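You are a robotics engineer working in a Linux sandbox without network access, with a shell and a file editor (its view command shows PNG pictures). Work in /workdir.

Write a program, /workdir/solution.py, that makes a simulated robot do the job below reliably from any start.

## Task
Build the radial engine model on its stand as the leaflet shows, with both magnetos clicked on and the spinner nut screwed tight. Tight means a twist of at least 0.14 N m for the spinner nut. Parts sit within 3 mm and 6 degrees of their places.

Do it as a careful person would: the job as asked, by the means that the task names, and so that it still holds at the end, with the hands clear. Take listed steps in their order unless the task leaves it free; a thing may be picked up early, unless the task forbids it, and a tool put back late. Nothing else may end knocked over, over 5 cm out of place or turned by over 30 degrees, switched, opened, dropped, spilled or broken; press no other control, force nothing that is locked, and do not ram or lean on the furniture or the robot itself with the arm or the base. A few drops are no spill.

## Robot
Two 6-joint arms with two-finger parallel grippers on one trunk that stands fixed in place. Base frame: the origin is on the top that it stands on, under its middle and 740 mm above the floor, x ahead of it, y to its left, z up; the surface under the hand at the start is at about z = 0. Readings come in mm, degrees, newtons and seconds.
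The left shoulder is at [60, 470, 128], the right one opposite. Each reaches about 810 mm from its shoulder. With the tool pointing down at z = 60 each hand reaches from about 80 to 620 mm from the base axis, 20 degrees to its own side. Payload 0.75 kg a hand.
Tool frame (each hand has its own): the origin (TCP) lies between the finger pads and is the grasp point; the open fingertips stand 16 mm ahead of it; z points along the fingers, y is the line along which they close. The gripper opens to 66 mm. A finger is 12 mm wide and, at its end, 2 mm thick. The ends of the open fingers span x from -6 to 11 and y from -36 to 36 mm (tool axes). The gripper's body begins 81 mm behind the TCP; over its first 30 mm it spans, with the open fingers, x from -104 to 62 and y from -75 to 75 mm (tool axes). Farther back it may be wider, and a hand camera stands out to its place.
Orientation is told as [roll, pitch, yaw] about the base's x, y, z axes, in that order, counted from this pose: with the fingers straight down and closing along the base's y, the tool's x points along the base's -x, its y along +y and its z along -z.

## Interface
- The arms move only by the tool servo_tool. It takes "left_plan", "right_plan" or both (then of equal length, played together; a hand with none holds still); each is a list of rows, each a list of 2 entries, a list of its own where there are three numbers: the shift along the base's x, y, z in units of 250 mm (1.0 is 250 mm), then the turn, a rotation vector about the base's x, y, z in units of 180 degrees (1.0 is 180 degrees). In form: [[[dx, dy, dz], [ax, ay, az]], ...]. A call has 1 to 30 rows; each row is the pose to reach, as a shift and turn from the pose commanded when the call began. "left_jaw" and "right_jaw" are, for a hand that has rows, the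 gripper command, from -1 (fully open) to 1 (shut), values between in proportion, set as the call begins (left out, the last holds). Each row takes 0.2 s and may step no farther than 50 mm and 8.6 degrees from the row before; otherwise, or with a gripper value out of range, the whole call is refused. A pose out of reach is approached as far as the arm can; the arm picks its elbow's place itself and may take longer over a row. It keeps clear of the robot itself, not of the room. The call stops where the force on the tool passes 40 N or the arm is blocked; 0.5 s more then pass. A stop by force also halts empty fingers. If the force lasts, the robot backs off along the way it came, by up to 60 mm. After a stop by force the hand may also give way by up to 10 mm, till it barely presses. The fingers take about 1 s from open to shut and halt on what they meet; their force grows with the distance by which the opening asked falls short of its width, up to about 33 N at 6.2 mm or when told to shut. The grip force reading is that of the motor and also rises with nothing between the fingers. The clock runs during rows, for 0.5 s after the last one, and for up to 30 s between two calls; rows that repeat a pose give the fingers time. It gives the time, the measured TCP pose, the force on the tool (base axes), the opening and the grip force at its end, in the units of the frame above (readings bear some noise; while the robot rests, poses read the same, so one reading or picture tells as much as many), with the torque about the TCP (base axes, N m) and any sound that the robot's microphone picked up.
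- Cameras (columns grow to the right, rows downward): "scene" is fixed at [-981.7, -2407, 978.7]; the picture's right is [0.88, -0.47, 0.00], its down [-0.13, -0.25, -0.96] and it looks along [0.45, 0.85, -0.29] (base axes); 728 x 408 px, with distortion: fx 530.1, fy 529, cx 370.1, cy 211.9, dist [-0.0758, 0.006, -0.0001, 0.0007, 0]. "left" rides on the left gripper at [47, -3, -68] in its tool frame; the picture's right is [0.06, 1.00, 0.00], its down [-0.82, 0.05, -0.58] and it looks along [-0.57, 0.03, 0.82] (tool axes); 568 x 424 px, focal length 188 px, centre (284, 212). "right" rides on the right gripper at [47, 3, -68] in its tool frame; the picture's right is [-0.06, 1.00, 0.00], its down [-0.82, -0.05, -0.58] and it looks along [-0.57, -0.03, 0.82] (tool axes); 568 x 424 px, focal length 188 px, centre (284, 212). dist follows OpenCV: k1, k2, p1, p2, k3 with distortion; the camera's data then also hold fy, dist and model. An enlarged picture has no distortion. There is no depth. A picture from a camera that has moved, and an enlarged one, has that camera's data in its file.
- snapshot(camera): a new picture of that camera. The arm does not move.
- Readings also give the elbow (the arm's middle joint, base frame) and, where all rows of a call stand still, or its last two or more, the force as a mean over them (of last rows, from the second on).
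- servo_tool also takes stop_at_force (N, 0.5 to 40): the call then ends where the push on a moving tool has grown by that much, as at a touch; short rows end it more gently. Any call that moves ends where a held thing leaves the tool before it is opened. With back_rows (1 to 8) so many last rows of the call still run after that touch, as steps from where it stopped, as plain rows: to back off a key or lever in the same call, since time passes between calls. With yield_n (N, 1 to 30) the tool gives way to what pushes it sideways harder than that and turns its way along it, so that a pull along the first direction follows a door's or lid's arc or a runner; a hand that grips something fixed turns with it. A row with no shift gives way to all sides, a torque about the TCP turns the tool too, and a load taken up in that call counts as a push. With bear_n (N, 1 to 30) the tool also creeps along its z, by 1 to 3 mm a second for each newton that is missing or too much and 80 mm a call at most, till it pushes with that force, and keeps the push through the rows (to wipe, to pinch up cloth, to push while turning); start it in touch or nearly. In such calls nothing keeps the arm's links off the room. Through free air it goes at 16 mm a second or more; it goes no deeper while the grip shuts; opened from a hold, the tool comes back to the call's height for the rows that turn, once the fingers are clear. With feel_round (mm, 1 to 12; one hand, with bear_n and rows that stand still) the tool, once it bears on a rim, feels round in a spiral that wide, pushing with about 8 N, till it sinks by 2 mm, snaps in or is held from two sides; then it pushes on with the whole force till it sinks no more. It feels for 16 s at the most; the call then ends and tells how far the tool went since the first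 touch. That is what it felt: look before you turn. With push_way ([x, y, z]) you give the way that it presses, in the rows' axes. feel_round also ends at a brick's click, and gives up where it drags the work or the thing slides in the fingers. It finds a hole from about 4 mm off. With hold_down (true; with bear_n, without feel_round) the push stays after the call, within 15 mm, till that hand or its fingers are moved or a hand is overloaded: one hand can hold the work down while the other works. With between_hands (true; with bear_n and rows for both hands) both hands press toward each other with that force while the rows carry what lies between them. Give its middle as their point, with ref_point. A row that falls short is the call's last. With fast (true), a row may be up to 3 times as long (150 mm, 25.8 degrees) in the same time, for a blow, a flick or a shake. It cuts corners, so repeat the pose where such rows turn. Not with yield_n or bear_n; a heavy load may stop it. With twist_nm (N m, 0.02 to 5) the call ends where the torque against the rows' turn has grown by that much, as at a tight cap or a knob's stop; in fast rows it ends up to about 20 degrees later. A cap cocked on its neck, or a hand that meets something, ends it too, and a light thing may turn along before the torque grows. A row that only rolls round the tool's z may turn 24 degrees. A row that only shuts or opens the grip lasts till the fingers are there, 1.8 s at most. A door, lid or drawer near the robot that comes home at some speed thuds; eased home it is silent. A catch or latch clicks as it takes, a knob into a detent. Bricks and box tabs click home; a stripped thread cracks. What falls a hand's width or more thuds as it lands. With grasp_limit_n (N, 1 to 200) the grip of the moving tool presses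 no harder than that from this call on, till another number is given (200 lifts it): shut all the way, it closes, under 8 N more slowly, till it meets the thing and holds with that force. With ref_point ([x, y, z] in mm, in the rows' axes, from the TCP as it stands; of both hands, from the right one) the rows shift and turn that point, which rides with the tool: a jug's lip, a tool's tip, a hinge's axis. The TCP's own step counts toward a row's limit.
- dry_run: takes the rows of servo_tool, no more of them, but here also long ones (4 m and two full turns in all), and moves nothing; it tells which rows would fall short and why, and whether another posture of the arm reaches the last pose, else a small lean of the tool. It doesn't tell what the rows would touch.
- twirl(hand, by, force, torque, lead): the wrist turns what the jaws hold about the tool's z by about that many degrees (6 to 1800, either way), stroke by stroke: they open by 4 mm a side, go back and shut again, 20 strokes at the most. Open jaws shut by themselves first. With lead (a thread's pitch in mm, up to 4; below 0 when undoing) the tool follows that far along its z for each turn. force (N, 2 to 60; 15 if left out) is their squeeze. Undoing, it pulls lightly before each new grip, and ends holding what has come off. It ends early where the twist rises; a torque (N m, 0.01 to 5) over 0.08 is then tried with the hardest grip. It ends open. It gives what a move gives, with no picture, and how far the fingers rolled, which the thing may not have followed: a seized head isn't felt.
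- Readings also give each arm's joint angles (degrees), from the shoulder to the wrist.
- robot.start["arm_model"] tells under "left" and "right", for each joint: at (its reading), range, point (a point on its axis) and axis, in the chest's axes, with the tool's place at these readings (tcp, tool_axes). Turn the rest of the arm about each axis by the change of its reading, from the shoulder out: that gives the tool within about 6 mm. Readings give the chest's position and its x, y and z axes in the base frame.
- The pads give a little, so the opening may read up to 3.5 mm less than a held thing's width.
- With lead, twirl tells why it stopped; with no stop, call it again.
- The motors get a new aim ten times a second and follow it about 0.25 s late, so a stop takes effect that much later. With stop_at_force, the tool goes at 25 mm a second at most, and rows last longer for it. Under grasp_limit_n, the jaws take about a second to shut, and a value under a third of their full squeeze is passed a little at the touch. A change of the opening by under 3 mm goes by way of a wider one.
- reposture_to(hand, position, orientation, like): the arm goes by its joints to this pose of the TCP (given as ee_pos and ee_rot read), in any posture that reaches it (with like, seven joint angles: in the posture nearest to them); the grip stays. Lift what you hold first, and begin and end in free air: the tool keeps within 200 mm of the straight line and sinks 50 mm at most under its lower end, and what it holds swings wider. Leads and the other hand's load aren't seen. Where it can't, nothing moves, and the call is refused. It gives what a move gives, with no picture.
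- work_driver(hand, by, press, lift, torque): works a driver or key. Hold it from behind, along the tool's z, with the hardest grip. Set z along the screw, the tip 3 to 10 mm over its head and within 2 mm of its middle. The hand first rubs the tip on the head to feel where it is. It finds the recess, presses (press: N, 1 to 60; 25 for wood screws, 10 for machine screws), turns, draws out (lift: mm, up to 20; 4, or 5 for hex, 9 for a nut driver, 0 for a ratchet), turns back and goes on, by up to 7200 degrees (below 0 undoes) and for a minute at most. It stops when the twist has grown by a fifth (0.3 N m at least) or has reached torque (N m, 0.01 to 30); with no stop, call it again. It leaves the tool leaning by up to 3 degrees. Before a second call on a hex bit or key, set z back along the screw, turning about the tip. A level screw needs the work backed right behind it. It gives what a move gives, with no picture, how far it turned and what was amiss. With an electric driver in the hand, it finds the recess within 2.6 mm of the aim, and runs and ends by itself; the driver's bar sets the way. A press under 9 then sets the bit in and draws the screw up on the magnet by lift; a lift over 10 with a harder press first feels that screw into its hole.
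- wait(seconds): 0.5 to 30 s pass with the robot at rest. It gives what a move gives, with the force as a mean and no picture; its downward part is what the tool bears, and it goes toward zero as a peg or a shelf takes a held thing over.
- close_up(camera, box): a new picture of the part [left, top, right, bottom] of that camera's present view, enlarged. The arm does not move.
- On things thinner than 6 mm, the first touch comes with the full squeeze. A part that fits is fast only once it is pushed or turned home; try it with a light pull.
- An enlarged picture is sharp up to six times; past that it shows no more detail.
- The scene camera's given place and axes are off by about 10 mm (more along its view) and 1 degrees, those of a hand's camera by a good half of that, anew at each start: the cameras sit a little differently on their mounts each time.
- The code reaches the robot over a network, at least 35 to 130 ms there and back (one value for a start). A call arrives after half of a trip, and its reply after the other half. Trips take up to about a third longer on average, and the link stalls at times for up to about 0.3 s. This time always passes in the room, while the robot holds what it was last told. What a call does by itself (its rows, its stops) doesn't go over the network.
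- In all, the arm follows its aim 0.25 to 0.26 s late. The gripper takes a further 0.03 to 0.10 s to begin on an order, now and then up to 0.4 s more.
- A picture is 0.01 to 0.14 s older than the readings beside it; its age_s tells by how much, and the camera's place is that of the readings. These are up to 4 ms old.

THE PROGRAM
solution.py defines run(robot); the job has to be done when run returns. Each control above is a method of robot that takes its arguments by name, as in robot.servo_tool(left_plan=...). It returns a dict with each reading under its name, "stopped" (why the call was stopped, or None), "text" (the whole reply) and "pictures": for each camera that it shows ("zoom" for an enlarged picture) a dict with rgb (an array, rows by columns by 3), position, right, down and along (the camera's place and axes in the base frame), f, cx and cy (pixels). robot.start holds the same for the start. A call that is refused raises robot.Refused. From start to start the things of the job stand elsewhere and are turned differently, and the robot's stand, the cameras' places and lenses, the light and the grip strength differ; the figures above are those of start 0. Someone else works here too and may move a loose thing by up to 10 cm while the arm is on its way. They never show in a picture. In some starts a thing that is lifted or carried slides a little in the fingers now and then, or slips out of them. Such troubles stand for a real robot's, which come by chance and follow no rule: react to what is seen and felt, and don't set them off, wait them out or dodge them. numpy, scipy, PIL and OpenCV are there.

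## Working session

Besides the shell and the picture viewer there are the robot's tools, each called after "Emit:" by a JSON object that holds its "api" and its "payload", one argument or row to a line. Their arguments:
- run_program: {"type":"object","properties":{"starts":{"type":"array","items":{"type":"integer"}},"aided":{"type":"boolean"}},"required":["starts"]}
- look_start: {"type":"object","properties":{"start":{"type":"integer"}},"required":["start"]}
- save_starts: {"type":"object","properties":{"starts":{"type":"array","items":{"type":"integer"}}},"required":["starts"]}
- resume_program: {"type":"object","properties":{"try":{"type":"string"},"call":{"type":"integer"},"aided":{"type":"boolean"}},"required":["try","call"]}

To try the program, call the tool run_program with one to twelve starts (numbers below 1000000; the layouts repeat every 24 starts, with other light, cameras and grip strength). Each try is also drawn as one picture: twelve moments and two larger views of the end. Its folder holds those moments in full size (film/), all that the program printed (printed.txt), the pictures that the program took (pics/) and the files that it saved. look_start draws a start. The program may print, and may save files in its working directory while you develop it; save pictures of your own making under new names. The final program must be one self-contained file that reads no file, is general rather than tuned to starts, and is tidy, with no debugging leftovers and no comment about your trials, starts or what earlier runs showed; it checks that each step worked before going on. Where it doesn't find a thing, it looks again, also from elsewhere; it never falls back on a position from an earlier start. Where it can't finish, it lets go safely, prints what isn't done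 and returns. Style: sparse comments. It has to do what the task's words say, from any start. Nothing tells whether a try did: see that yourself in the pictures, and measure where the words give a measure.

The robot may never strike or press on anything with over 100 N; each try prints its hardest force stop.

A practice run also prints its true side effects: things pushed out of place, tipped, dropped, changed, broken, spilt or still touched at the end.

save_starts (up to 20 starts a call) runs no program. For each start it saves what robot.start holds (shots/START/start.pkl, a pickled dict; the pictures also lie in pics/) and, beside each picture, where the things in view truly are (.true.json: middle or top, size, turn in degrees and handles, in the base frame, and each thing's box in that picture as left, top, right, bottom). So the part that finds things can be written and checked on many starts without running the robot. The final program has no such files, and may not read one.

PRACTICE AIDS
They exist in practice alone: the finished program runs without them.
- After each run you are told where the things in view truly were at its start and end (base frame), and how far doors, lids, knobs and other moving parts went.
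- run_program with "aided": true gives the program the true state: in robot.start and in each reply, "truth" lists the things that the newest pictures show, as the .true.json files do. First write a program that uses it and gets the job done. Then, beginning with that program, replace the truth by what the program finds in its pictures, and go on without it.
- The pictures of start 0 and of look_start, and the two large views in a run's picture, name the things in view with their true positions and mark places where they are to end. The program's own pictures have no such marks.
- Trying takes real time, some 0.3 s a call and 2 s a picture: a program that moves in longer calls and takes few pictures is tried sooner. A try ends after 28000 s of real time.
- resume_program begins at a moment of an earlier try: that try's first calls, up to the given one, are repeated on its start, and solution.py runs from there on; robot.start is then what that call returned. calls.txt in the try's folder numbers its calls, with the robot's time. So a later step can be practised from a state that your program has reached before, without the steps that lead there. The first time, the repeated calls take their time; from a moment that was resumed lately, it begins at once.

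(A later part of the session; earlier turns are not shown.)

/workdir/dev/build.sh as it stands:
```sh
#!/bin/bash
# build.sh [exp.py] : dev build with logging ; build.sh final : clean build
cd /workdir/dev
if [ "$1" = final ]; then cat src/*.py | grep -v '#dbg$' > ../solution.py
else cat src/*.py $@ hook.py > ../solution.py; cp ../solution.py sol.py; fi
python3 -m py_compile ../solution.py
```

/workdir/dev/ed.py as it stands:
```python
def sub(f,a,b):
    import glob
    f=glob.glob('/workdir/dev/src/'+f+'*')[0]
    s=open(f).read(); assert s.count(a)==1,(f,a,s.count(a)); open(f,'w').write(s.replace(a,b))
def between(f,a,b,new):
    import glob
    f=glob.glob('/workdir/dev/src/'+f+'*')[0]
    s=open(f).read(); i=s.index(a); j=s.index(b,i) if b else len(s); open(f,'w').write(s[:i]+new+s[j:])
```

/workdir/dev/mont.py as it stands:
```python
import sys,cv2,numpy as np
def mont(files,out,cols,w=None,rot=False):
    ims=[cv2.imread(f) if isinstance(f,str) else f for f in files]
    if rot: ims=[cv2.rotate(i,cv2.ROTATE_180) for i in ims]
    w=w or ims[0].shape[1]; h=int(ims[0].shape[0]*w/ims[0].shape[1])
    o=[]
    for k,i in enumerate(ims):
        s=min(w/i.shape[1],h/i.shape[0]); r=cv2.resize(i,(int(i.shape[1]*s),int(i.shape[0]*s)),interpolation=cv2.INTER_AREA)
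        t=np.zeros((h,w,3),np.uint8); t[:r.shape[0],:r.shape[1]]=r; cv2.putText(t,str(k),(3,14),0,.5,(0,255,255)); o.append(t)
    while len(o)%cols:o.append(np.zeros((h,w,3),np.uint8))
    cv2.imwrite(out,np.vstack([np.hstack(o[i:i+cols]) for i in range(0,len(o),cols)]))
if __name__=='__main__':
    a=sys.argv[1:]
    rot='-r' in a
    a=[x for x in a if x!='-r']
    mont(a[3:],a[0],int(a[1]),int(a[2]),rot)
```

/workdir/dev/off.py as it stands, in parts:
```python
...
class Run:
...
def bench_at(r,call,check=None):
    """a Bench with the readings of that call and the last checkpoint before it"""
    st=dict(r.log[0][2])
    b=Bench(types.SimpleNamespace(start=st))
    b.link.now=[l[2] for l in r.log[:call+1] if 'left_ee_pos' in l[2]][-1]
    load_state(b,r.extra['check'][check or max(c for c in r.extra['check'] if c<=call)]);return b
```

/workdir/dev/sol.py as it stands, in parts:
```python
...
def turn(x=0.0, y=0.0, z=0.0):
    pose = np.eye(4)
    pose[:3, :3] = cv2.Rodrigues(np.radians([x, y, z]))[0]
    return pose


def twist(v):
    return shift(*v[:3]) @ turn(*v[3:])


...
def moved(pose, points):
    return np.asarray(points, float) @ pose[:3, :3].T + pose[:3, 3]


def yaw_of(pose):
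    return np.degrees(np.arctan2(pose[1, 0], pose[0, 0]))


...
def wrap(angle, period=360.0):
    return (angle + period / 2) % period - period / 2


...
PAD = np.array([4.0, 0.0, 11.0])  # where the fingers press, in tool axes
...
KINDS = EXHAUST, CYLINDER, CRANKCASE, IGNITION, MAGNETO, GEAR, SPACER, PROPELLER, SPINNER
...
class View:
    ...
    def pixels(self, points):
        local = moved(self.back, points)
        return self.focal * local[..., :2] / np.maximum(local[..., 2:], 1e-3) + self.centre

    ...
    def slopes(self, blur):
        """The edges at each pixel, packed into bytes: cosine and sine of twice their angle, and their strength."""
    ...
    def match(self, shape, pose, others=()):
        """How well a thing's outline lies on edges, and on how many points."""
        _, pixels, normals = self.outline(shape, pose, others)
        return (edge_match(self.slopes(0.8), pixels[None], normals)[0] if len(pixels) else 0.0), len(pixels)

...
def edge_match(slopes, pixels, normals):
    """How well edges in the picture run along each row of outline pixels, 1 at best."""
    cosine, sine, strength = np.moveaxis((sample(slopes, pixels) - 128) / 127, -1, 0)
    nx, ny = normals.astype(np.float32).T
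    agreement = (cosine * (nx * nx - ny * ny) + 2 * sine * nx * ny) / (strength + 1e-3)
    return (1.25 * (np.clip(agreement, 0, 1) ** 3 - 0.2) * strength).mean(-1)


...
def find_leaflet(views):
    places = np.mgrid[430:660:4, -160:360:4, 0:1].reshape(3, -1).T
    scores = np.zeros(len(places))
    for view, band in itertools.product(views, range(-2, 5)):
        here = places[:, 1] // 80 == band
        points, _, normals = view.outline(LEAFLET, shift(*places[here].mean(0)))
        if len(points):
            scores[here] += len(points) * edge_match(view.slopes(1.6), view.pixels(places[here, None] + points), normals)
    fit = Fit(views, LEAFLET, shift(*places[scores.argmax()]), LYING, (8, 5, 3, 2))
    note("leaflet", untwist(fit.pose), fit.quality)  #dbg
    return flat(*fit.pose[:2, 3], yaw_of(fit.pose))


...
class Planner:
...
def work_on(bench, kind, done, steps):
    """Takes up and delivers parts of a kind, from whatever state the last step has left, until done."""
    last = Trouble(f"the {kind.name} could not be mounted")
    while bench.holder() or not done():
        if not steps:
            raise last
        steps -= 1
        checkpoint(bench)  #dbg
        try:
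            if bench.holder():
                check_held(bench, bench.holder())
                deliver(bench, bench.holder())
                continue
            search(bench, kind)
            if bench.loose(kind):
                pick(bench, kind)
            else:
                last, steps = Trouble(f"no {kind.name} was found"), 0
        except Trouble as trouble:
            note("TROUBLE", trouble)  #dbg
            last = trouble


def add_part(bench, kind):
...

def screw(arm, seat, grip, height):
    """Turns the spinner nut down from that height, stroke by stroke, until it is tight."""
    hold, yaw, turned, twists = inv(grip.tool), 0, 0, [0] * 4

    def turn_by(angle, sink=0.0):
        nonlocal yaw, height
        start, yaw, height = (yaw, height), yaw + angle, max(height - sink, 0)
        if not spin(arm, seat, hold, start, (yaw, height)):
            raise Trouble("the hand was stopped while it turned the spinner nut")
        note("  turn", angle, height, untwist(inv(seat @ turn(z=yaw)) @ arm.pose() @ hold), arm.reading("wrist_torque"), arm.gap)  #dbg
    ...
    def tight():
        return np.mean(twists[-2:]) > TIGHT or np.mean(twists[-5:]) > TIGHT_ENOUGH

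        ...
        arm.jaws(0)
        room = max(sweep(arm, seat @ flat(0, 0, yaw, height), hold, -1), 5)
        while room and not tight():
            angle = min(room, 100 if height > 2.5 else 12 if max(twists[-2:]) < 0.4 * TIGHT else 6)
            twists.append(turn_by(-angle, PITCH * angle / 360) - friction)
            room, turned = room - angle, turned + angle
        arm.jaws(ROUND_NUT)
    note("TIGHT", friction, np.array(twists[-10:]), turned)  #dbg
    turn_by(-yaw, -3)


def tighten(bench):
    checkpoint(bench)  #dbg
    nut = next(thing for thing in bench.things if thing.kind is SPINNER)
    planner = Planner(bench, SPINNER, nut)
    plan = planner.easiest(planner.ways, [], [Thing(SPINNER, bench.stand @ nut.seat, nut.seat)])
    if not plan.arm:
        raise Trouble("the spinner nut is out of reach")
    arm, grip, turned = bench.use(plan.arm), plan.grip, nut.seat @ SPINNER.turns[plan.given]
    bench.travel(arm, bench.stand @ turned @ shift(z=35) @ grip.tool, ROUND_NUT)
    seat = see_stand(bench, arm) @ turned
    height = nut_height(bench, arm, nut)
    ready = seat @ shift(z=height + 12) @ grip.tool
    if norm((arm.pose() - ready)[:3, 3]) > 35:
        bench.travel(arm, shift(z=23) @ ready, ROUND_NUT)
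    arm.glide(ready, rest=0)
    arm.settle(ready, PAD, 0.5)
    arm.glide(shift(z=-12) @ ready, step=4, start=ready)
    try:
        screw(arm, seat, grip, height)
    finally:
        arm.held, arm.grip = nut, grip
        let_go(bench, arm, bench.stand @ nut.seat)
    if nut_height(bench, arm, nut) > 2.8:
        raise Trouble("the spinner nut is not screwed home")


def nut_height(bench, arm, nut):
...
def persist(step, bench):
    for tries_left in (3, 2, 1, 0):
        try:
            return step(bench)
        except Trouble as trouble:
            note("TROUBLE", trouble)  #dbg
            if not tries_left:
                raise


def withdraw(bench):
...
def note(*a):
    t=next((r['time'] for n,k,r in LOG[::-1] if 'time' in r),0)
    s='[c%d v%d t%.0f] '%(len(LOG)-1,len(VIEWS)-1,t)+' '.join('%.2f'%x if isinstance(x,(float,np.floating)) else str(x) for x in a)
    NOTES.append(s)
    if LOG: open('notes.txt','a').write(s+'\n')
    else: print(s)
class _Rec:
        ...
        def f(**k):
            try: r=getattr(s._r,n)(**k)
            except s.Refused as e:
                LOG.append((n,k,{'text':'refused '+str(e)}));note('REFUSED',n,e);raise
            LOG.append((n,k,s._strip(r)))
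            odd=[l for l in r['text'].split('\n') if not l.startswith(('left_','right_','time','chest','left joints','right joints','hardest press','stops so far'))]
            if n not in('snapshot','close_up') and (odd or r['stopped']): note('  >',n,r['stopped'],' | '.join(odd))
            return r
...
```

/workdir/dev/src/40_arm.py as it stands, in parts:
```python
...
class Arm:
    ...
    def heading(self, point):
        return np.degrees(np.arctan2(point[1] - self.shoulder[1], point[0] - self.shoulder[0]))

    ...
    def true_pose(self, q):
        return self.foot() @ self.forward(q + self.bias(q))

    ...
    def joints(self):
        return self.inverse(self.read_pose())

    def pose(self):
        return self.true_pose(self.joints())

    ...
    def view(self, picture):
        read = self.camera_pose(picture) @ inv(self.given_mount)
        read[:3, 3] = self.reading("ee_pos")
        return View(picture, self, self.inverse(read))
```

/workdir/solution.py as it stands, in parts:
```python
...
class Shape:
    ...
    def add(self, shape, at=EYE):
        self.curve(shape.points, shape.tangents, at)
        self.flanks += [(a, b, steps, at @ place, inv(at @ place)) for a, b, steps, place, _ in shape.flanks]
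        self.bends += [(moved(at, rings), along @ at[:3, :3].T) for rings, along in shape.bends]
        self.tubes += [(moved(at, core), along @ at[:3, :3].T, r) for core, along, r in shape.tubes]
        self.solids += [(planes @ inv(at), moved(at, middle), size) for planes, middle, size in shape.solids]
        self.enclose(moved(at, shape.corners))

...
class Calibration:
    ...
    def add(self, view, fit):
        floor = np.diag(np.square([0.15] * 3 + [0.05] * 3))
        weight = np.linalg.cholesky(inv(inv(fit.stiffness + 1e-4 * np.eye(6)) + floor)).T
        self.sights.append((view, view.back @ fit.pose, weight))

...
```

```bash
cd /workdir/dev && cat > /tmp/a.py <<'E'
from off import *
for d in sorted(glob.glob('/workdir/runs/02[67]*')):
    r=Run(d)
    for blk in open(d+'/notes.txt').read().split('] PICK ')[1:]:
        k=' '.join(re.match(r'[a-z ]+',blk)[0].split())
        if k not in('propeller','brass spacer'):continue
        name='left' if ' left ' in blk.split('\n')[0] else 'right';o=[]
        for m in re.finditer(r'\[c(\d+) v\d+ t\d+\]   lower (12|24).00 \[([^\]]*)\]',blk):
            c=int(m[1]);b=bench_at(r,c);a=getattr(b,name);v=np.array(m[3].split(),float);tool=a.pose()
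            b.link.now=[l[2] for l in r.log[:c] if 'left_ee_pos' in l[2]][-1];before=a.pose();h=a.heading(tool[:3,3])
            drift=moved(turn(z=-h),moved(tool,PAD)-moved(before,PAD))
            o.append('%s%.1f(%.1f %.1f)'%('+' if v[2]<float(m[2])+6 else '-',norm(v[:2]),*drift[:2]))
        if o:print(d[-11:],k[:4],name[0],'lean %.0f yaw %.0f'%(np.degrees(np.arcsin(-tool[2,0])),wrap(yaw_of(tool)+180-h)),a.joints().round()[1:3],' '.join(o))
E
PYTHONPATH=.:$PYTHONPATH python3 /tmp/a.py | cut -c1-200 | sort -k2,2 -s
```

```text
026_start22 bras r lean 10 yaw 10 [37. 49.] +0.4(-0.5 -0.2)
026_start25 bras r lean 36 yaw 3 [37. 54.] +0.6(-0.7 -0.0)
026_start31 bras r lean 39 yaw -8 [33. 63.] -0.7(0.8 -0.8) -0.3(-0.3 0.4) -4.1(3.8 -1.1) +0.4(-0.6 -0.2)
026_start32 bras l lean -1 yaw 3 [ 8. 93.] +0.2(0.4 0.2)
026_start34 bras r lean 21 yaw -3 [35. 52.] +0.7(-0.4 0.2) +0.4(-0.1 -0.3)
026_start36 bras r lean 10 yaw -2 [36. 49.] +0.1(0.4 -0.4)
/026_start6 bras r lean 10 yaw -7 [33. 55.] +0.7(-0.8 0.2)
027_start13 bras r lean 28 yaw -1 [39. 48.] +0.3(-0.6 0.2)
027_start14 bras r lean 12 yaw -1 [36. 49.] +0.4(0.0 -0.2) +0.8(-0.1 -0.1)
027_start15 bras r lean 20 yaw 11 [34. 55.] +0.1(0.3 -0.1)
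027_start16 bras r lean 10 yaw -2 [42. 39.] +0.7(1.0 -0.3)
027_start21 bras r lean 22 yaw -4 [37. 49.] +0.5(-0.7 0.7) -2.0(1.1 0.8) -1.3(1.3 0.1) -1.5(1.6 -1.2) -0.9(0.8 -0.1) +1.0(-0.7 0.5)
027_start31 bras r lean 43 yaw -6 [30. 70.] -1.0(0.3 1.0) +0.6(0.7 -0.3) -0.5(0.3 -0.1) +0.7(0.5 0.6)
027_start33 bras r lean 28 yaw -2 [39. 47.] +0.8(-0.8 -0.4)
027_start36 bras r lean 10 yaw -3 [37. 48.] +0.3(0.3 0.0)
026_start22 prop l lean 10 yaw 87 [16. 80.] +0.8(-1.2 0.3)
026_start25 prop l lean 43 yaw 34 [  7. 103.] +1.6(1.8 0.2) +1.1(0.4 -0.9)
026_start32 prop l lean 11 yaw -68 [ 5. 96.] +0.8(-0.4 0.2)
026_start34 prop l lean 38 yaw -38 [10. 99.] -3.6(2.7 -2.1) +0.8(-0.2 -0.7) -4.2(3.8 0.2) +0.4(-0.6 0.6)
026_start36 prop l lean 10 yaw -4 [25. 68.] +0.3(0.5 0.1)
/026_start6 prop l lean 1 yaw -1 [27. 63.] +0.7(0.3 -0.9)
027_start13 prop r lean 29 yaw 14 [39. 48.] -0.4(0.8 -0.5) -0.8(-0.1 -0.3) -1.3(0.8 0.1) +0.5(-0.8 -0.1)
027_start14 prop l lean 1 yaw -17 [35. 51.] +1.3(-0.8 -0.7)
027_start15 prop r lean 22 yaw 16 [32. 57.] -0.5(-0.0 -0.6) -0.5(-1.1 0.8) +0.7(-0.4 -0.1)
027_start16 prop r lean 11 yaw 1 [41. 41.] +0.6(0.4 -0.8)
027_start21 prop r lean 22 yaw 2 [38. 48.] -1.2(0.7 0.4) -1.4(0.7 0.4) -0.4(-0.6 0.3) -0.6(0.6 -0.0) -1.0(-0.7 -1.3) -0.7(0.8 -0.1)
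027_start21 prop l lean 10 yaw -17 [19. 77.] +0.1(-0.1 0.1)
027_start31 prop r lean 29 yaw -3 [40. 46.] -1.5(1.2 0.2) -1.6(1.1 0.4) -0.7(0.3 0.3) +0.9(-0.8 -0.6)
027_start33 prop l lean 6 yaw -8 [17. 79.] -3.0(1.9 2.3) +0.5(-0.8 -0.5)
027_start36 prop l lean 11 yaw -4 [25. 67.] +0.5(0.2 -0.6)
```

```bash
cd /workdir/dev && cat > bias.py <<'E'
from off import *
S=collections.defaultdict(list)
for d in sorted(sum((glob.glob('/workdir/runs/'+a+'*') for a in sys.argv[1:]),[])):
    r=Run(d)
    for m in re.finditer(r'\[c(\d+) v(\d+) t\d+\]   down ([a-z ]+) (-?[\d.]+) \[([^\]]*)\]',open(d+'/notes.txt').read()):
        kind=[k for k in KINDS if k.name==m[3]][0];off=np.array(m[5].split(),float)
        if float(m[4])>kind.rest+2.5:continue
        v=r.views[int(m[2])];pose=v['shown'][-1][0];a=r.arms[v['arm']];a.errors=v['errors'];tool=a.true_pose(v['joints'])
        ray=moved(tool,PAD)-moved(tool,[47,0,-68]);az=np.degrees(np.arctan2(-tool[1,0],-tool[0,0]))
        o=moved(turn(z=-az),pose[:3,:3]@(moved(twist(off),kind.key)-kind.key))
        S[m[3],v['arm']].append([np.degrees(np.arcsin(-tool[2,0])),*o])
for k,v in sorted(S.items()):
    v=np.array(v);print(k,len(v),v.mean(0),v.std(0),[(lo,len(w),w[:,1:].mean(0).round(1)) for lo in(-40,-5,15) for w in [v[(v[:,0]>lo)&(v[:,0]<{-40:-5,-5:15,15:60}[lo])]] if len(w)])
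E
python3 bias.py 025 026 027 | sed 's/array//g' | cut -c1-220
```

```text
Traceback (most recent call last):
  File "/workdir/dev/bias.py", line 4, in <module>
    r=Run(d)
  File "/workdir/dev/off.py", line 8, in __init__
    s.dir=d;s.log,s.views,s.extra=pickle.load(open(d+'/log.pkl','rb'))
                                              ~~~~^^^^^^^^^^^^^^^^^^^
FileNotFoundError: [Errno 2] No such file or directory: '/workdir/runs/025_start22/log.pkl'
```

```bash
cd /workdir/dev && python3 bias.py 026 027 | sed 's/array//g' | cut -c1-220
```

```text
('brass spacer', 'left') 1 [-0.7  -0.15  0.13 -0.15] [0. 0. 0. 0.] [(-5, 1, ([-0.2,  0.1, -0.1]))]
('brass spacer', 'right') 14 [21.77  0.05  0.16  0.17] [11.41  0.4   0.34  0.82] [(-5, 6, ([0. , 0.1, 0.6])), (15, 8, ([ 0.1,  0.2, -0.1]))]
('cylinder', 'left') 143 [-0.86 -0.26 -0.06  0.63] [4.88 0.4  0.33 0.79] [(-40, 19, ([-0.2, -0.1,  0.8])), (-5, 123, ([-0.3, -0. ,  0.6])), (15, 1, ([ 0.7, -1. ,  0.3]))]
('cylinder', 'right') 5 [ 7.26 -0.53  0.16  1.08] [4.14 0.47 0.14 0.32] [(-5, 5, ([-0.5,  0.2,  1.1]))]
('exhaust ring', 'left') 1 [19.77 -0.37 -0.1   5.23] [0. 0. 0. 0.] [(15, 1, ([-0.4, -0.1,  5.2]))]
('exhaust ring', 'right') 15 [17.39 -0.04 -0.17  4.59] [10.01  0.62  0.54  1.03] [(-40, 1, ([0.7, 0.1, 4.6])), (15, 14, ([-0.1, -0.2,  4.6]))]
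('front crankcase', 'left') 14 [ 3.95 -0.31 -0.01 -0.03] [4.53 0.32 0.25 0.57] [(-5, 14, ([-0.3, -0. , -0. ]))]
('front crankcase', 'right') 2 [10.53 -0.87  0.02  0.86] [0.01 0.25 0.14 0.27] [(-5, 2, ([-0.9,  0. ,  0.9]))]
('gear housing', 'left') 15 [-0.5   0.14  0.14  0.36] [5.21 0.37 0.29 0.48] [(-40, 1, ([-0.6, -0.3,  1.6])), (-5, 14, ([0.2, 0.2, 0.3]))]
('ignition ring', 'left') 4 [ 5.08  0.03 -0.08 -0.35] [4.95 0.33 0.45 0.86] [(-5, 4, ([ 0. , -0.1, -0.3]))]
('ignition ring', 'right') 14 [-11.3   -0.38   0.04  -0.28] [12.56  1.5   1.2   1.82] [(-40, 10, ([-0.6,  0.1, -0.4])), (-5, 3, ([ 0.1, -0. , -0. ])), (15, 1, ([ 0.5, -0.3,  0.2]))]
('propeller', 'left') 10 [14.24 -0.2  -0.19  0.33] [13.56  0.66  0.44  0.82] [(-5, 8, ([-0.2, -0.2,  0.4])), (15, 2, ([-0. , -0.3,  0. ]))]
('propeller', 'right') 4 [23.03 -0.28 -0.03  0.32] [7.21 0.79 0.43 0.74] [(-5, 1, ([ 0.2, -0.7,  0.3])), (15, 3, ([-0.4,  0.2,  0.3]))]
('spinner nut', 'left') 14 [-0.25  0.03  0.26  7.77] [10.25  0.28  0.27  0.42] [(-40, 3, ([0.2, 0.2, 8. ])), (-5, 9, ([0.1, 0.3, 7.7])), (15, 2, ([-0.3, -0.1,  7.9]))]
```

```bash
cd /workdir/dev && ./build.sh final && awk 'length>120{print FILENAME": "FNR": "length}' ../solution.py; wc ../solution.py; cat > lint.py <<'E'
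import ast,collections,re
src=open('/workdir/solution.py').read();t=ast.parse(src)
loads=collections.Counter(n.id for n in ast.walk(t) if isinstance(n,ast.Name) and isinstance(n.ctx,ast.Load))
attrs=collections.Counter(n.attr for n in ast.walk(t) if isinstance(n,ast.Attribute) and isinstance(n.ctx,ast.Load))
import builtins
defined=set(dir(builtins))
for n in ast.walk(t):
    if isinstance(n,(ast.FunctionDef,ast.ClassDef)):
        defined.add(n.name)
        if not loads[n.name] and not attrs[n.name] and not n.name.startswith('__'):print('unused def',n.name)
    if isinstance(n,ast.Name) and isinstance(n.ctx,ast.Store):
        defined.add(n.id)
        if not loads[n.id] and n.id!='_':print('unused',n.id,n.lineno)
    if isinstance(n,ast.arg):defined.add(n.arg)
    if isinstance(n,ast.alias):
        a=n.asname or n.name;defined.add(a)
        if not loads[a]:print('unused import',a)
    if isinstance(n,ast.Attribute) and isinstance(n.ctx,ast.Store) and not attrs[n.attr]:print('unused attr',n.attr,n.lineno)
    if isinstance(n,ast.FunctionDef):
        L={m.id for m in ast.walk(n) if isinstance(m,ast.Name) and isinstance(m.ctx,ast.Load)}
        for m in ast.walk(n):
            x=m.id if isinstance(m,ast.Name) and isinstance(m.ctx,ast.Store) else m.arg if isinstance(m,ast.arg) else None
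            if x and x not in L and x not in('_','self'):print('unused local',n.name,x)
print('undefined',[k for k in loads if k not in defined])
E
python3 lint.py; tail -5 ../runs/027_start13/calls.txt | cut -c1-300; grep -c snap ../runs/027_start13/calls.txt; ls ../runs/027_start13; du -sh ../runs; df -h /workdir | tail -1
```

```text
../solution.py: 760: 121
 1941 11327 89333 ../solution.py
unused def run
undefined ['refusal', 'trouble']
659 1313.3 s servo_tool
660 1314.5 s servo_tool
661 1316.1 s servo_tool
662 1316.2 s close_up
663 1320.5 s servo_tool
7
calls.txt
film
film.png
log.pkl
notes.txt
pics
printed.txt
solution.py
4.7G	../runs
/dev/vda        252G  6.2G   75G   8% /
```

View /workdir/runs/027_start13/film.png

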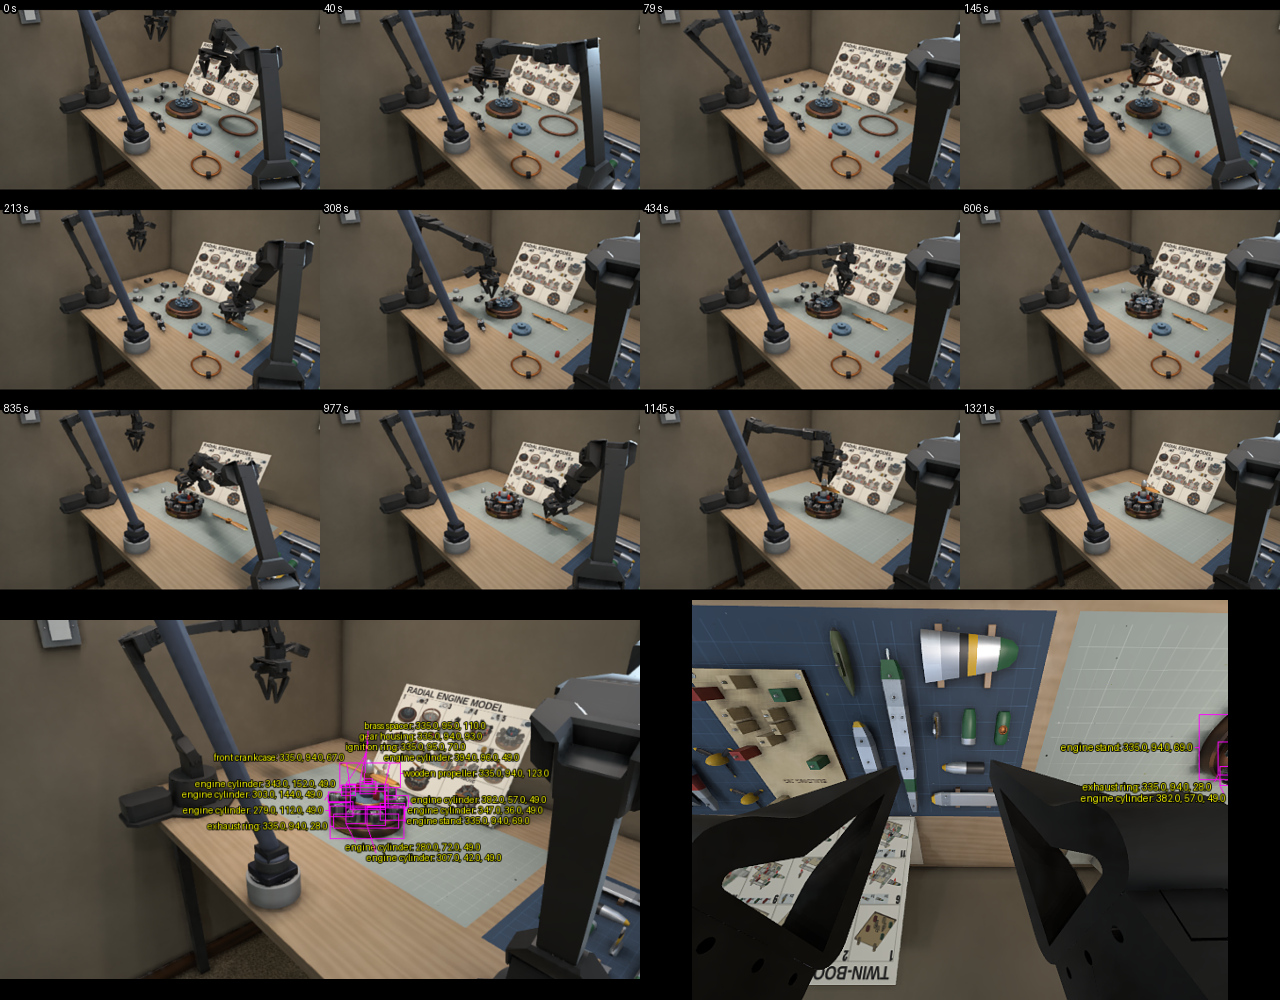

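```bash
cd /workdir/dev && cat > /tmp/e.py <<'E'
from ed import *
sub('35','''            scores[here] += len(points) * edge_match(view.slopes(1.6), view.pixels(places[here, None] + points), normals)
''','''            pixels = view.pixels(places[here, None] + points)
            scores[here] += len(points) * edge_match(view.slopes(1.6), pixels, normals)
''')
sub('80','''stroke by stroke, until it is tight."""''','''stroke by stroke, until it is tight; gives the last twist."""''')
sub('80','''    turn_by(-yaw, -3)
''','''    turn_by(-yaw, -3)
    return np.mean(twists[-2:])
''')
sub('80','''        screw(arm, seat, grip, height)
''','''        torque = screw(arm, seat, grip, height)
''')
sub('80','''is not screwed home")
''','''is not screwed home")
    return torque
''')
sub('80','''    tighten(bench)
''','''    print(f"The engine is built, and the spinner nut is tightened to about {tighten(bench):.2f} N m.")
''')
sub('80','''            note("TROUBLE", trouble)  #dbg
            last = trouble
''','''            note("TROUBLE", trouble)  #dbg
            print(f"Setback: {trouble}.")
            last = trouble
''')
sub('80','''            if not tries_left:
                raise
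''','''            if not tries_left:
                raise
            print(f"Setback: {trouble}.")
''')
E
PYTHONPATH=. python3 /tmp/e.py && ./build.sh
```

```text
(no output)
```

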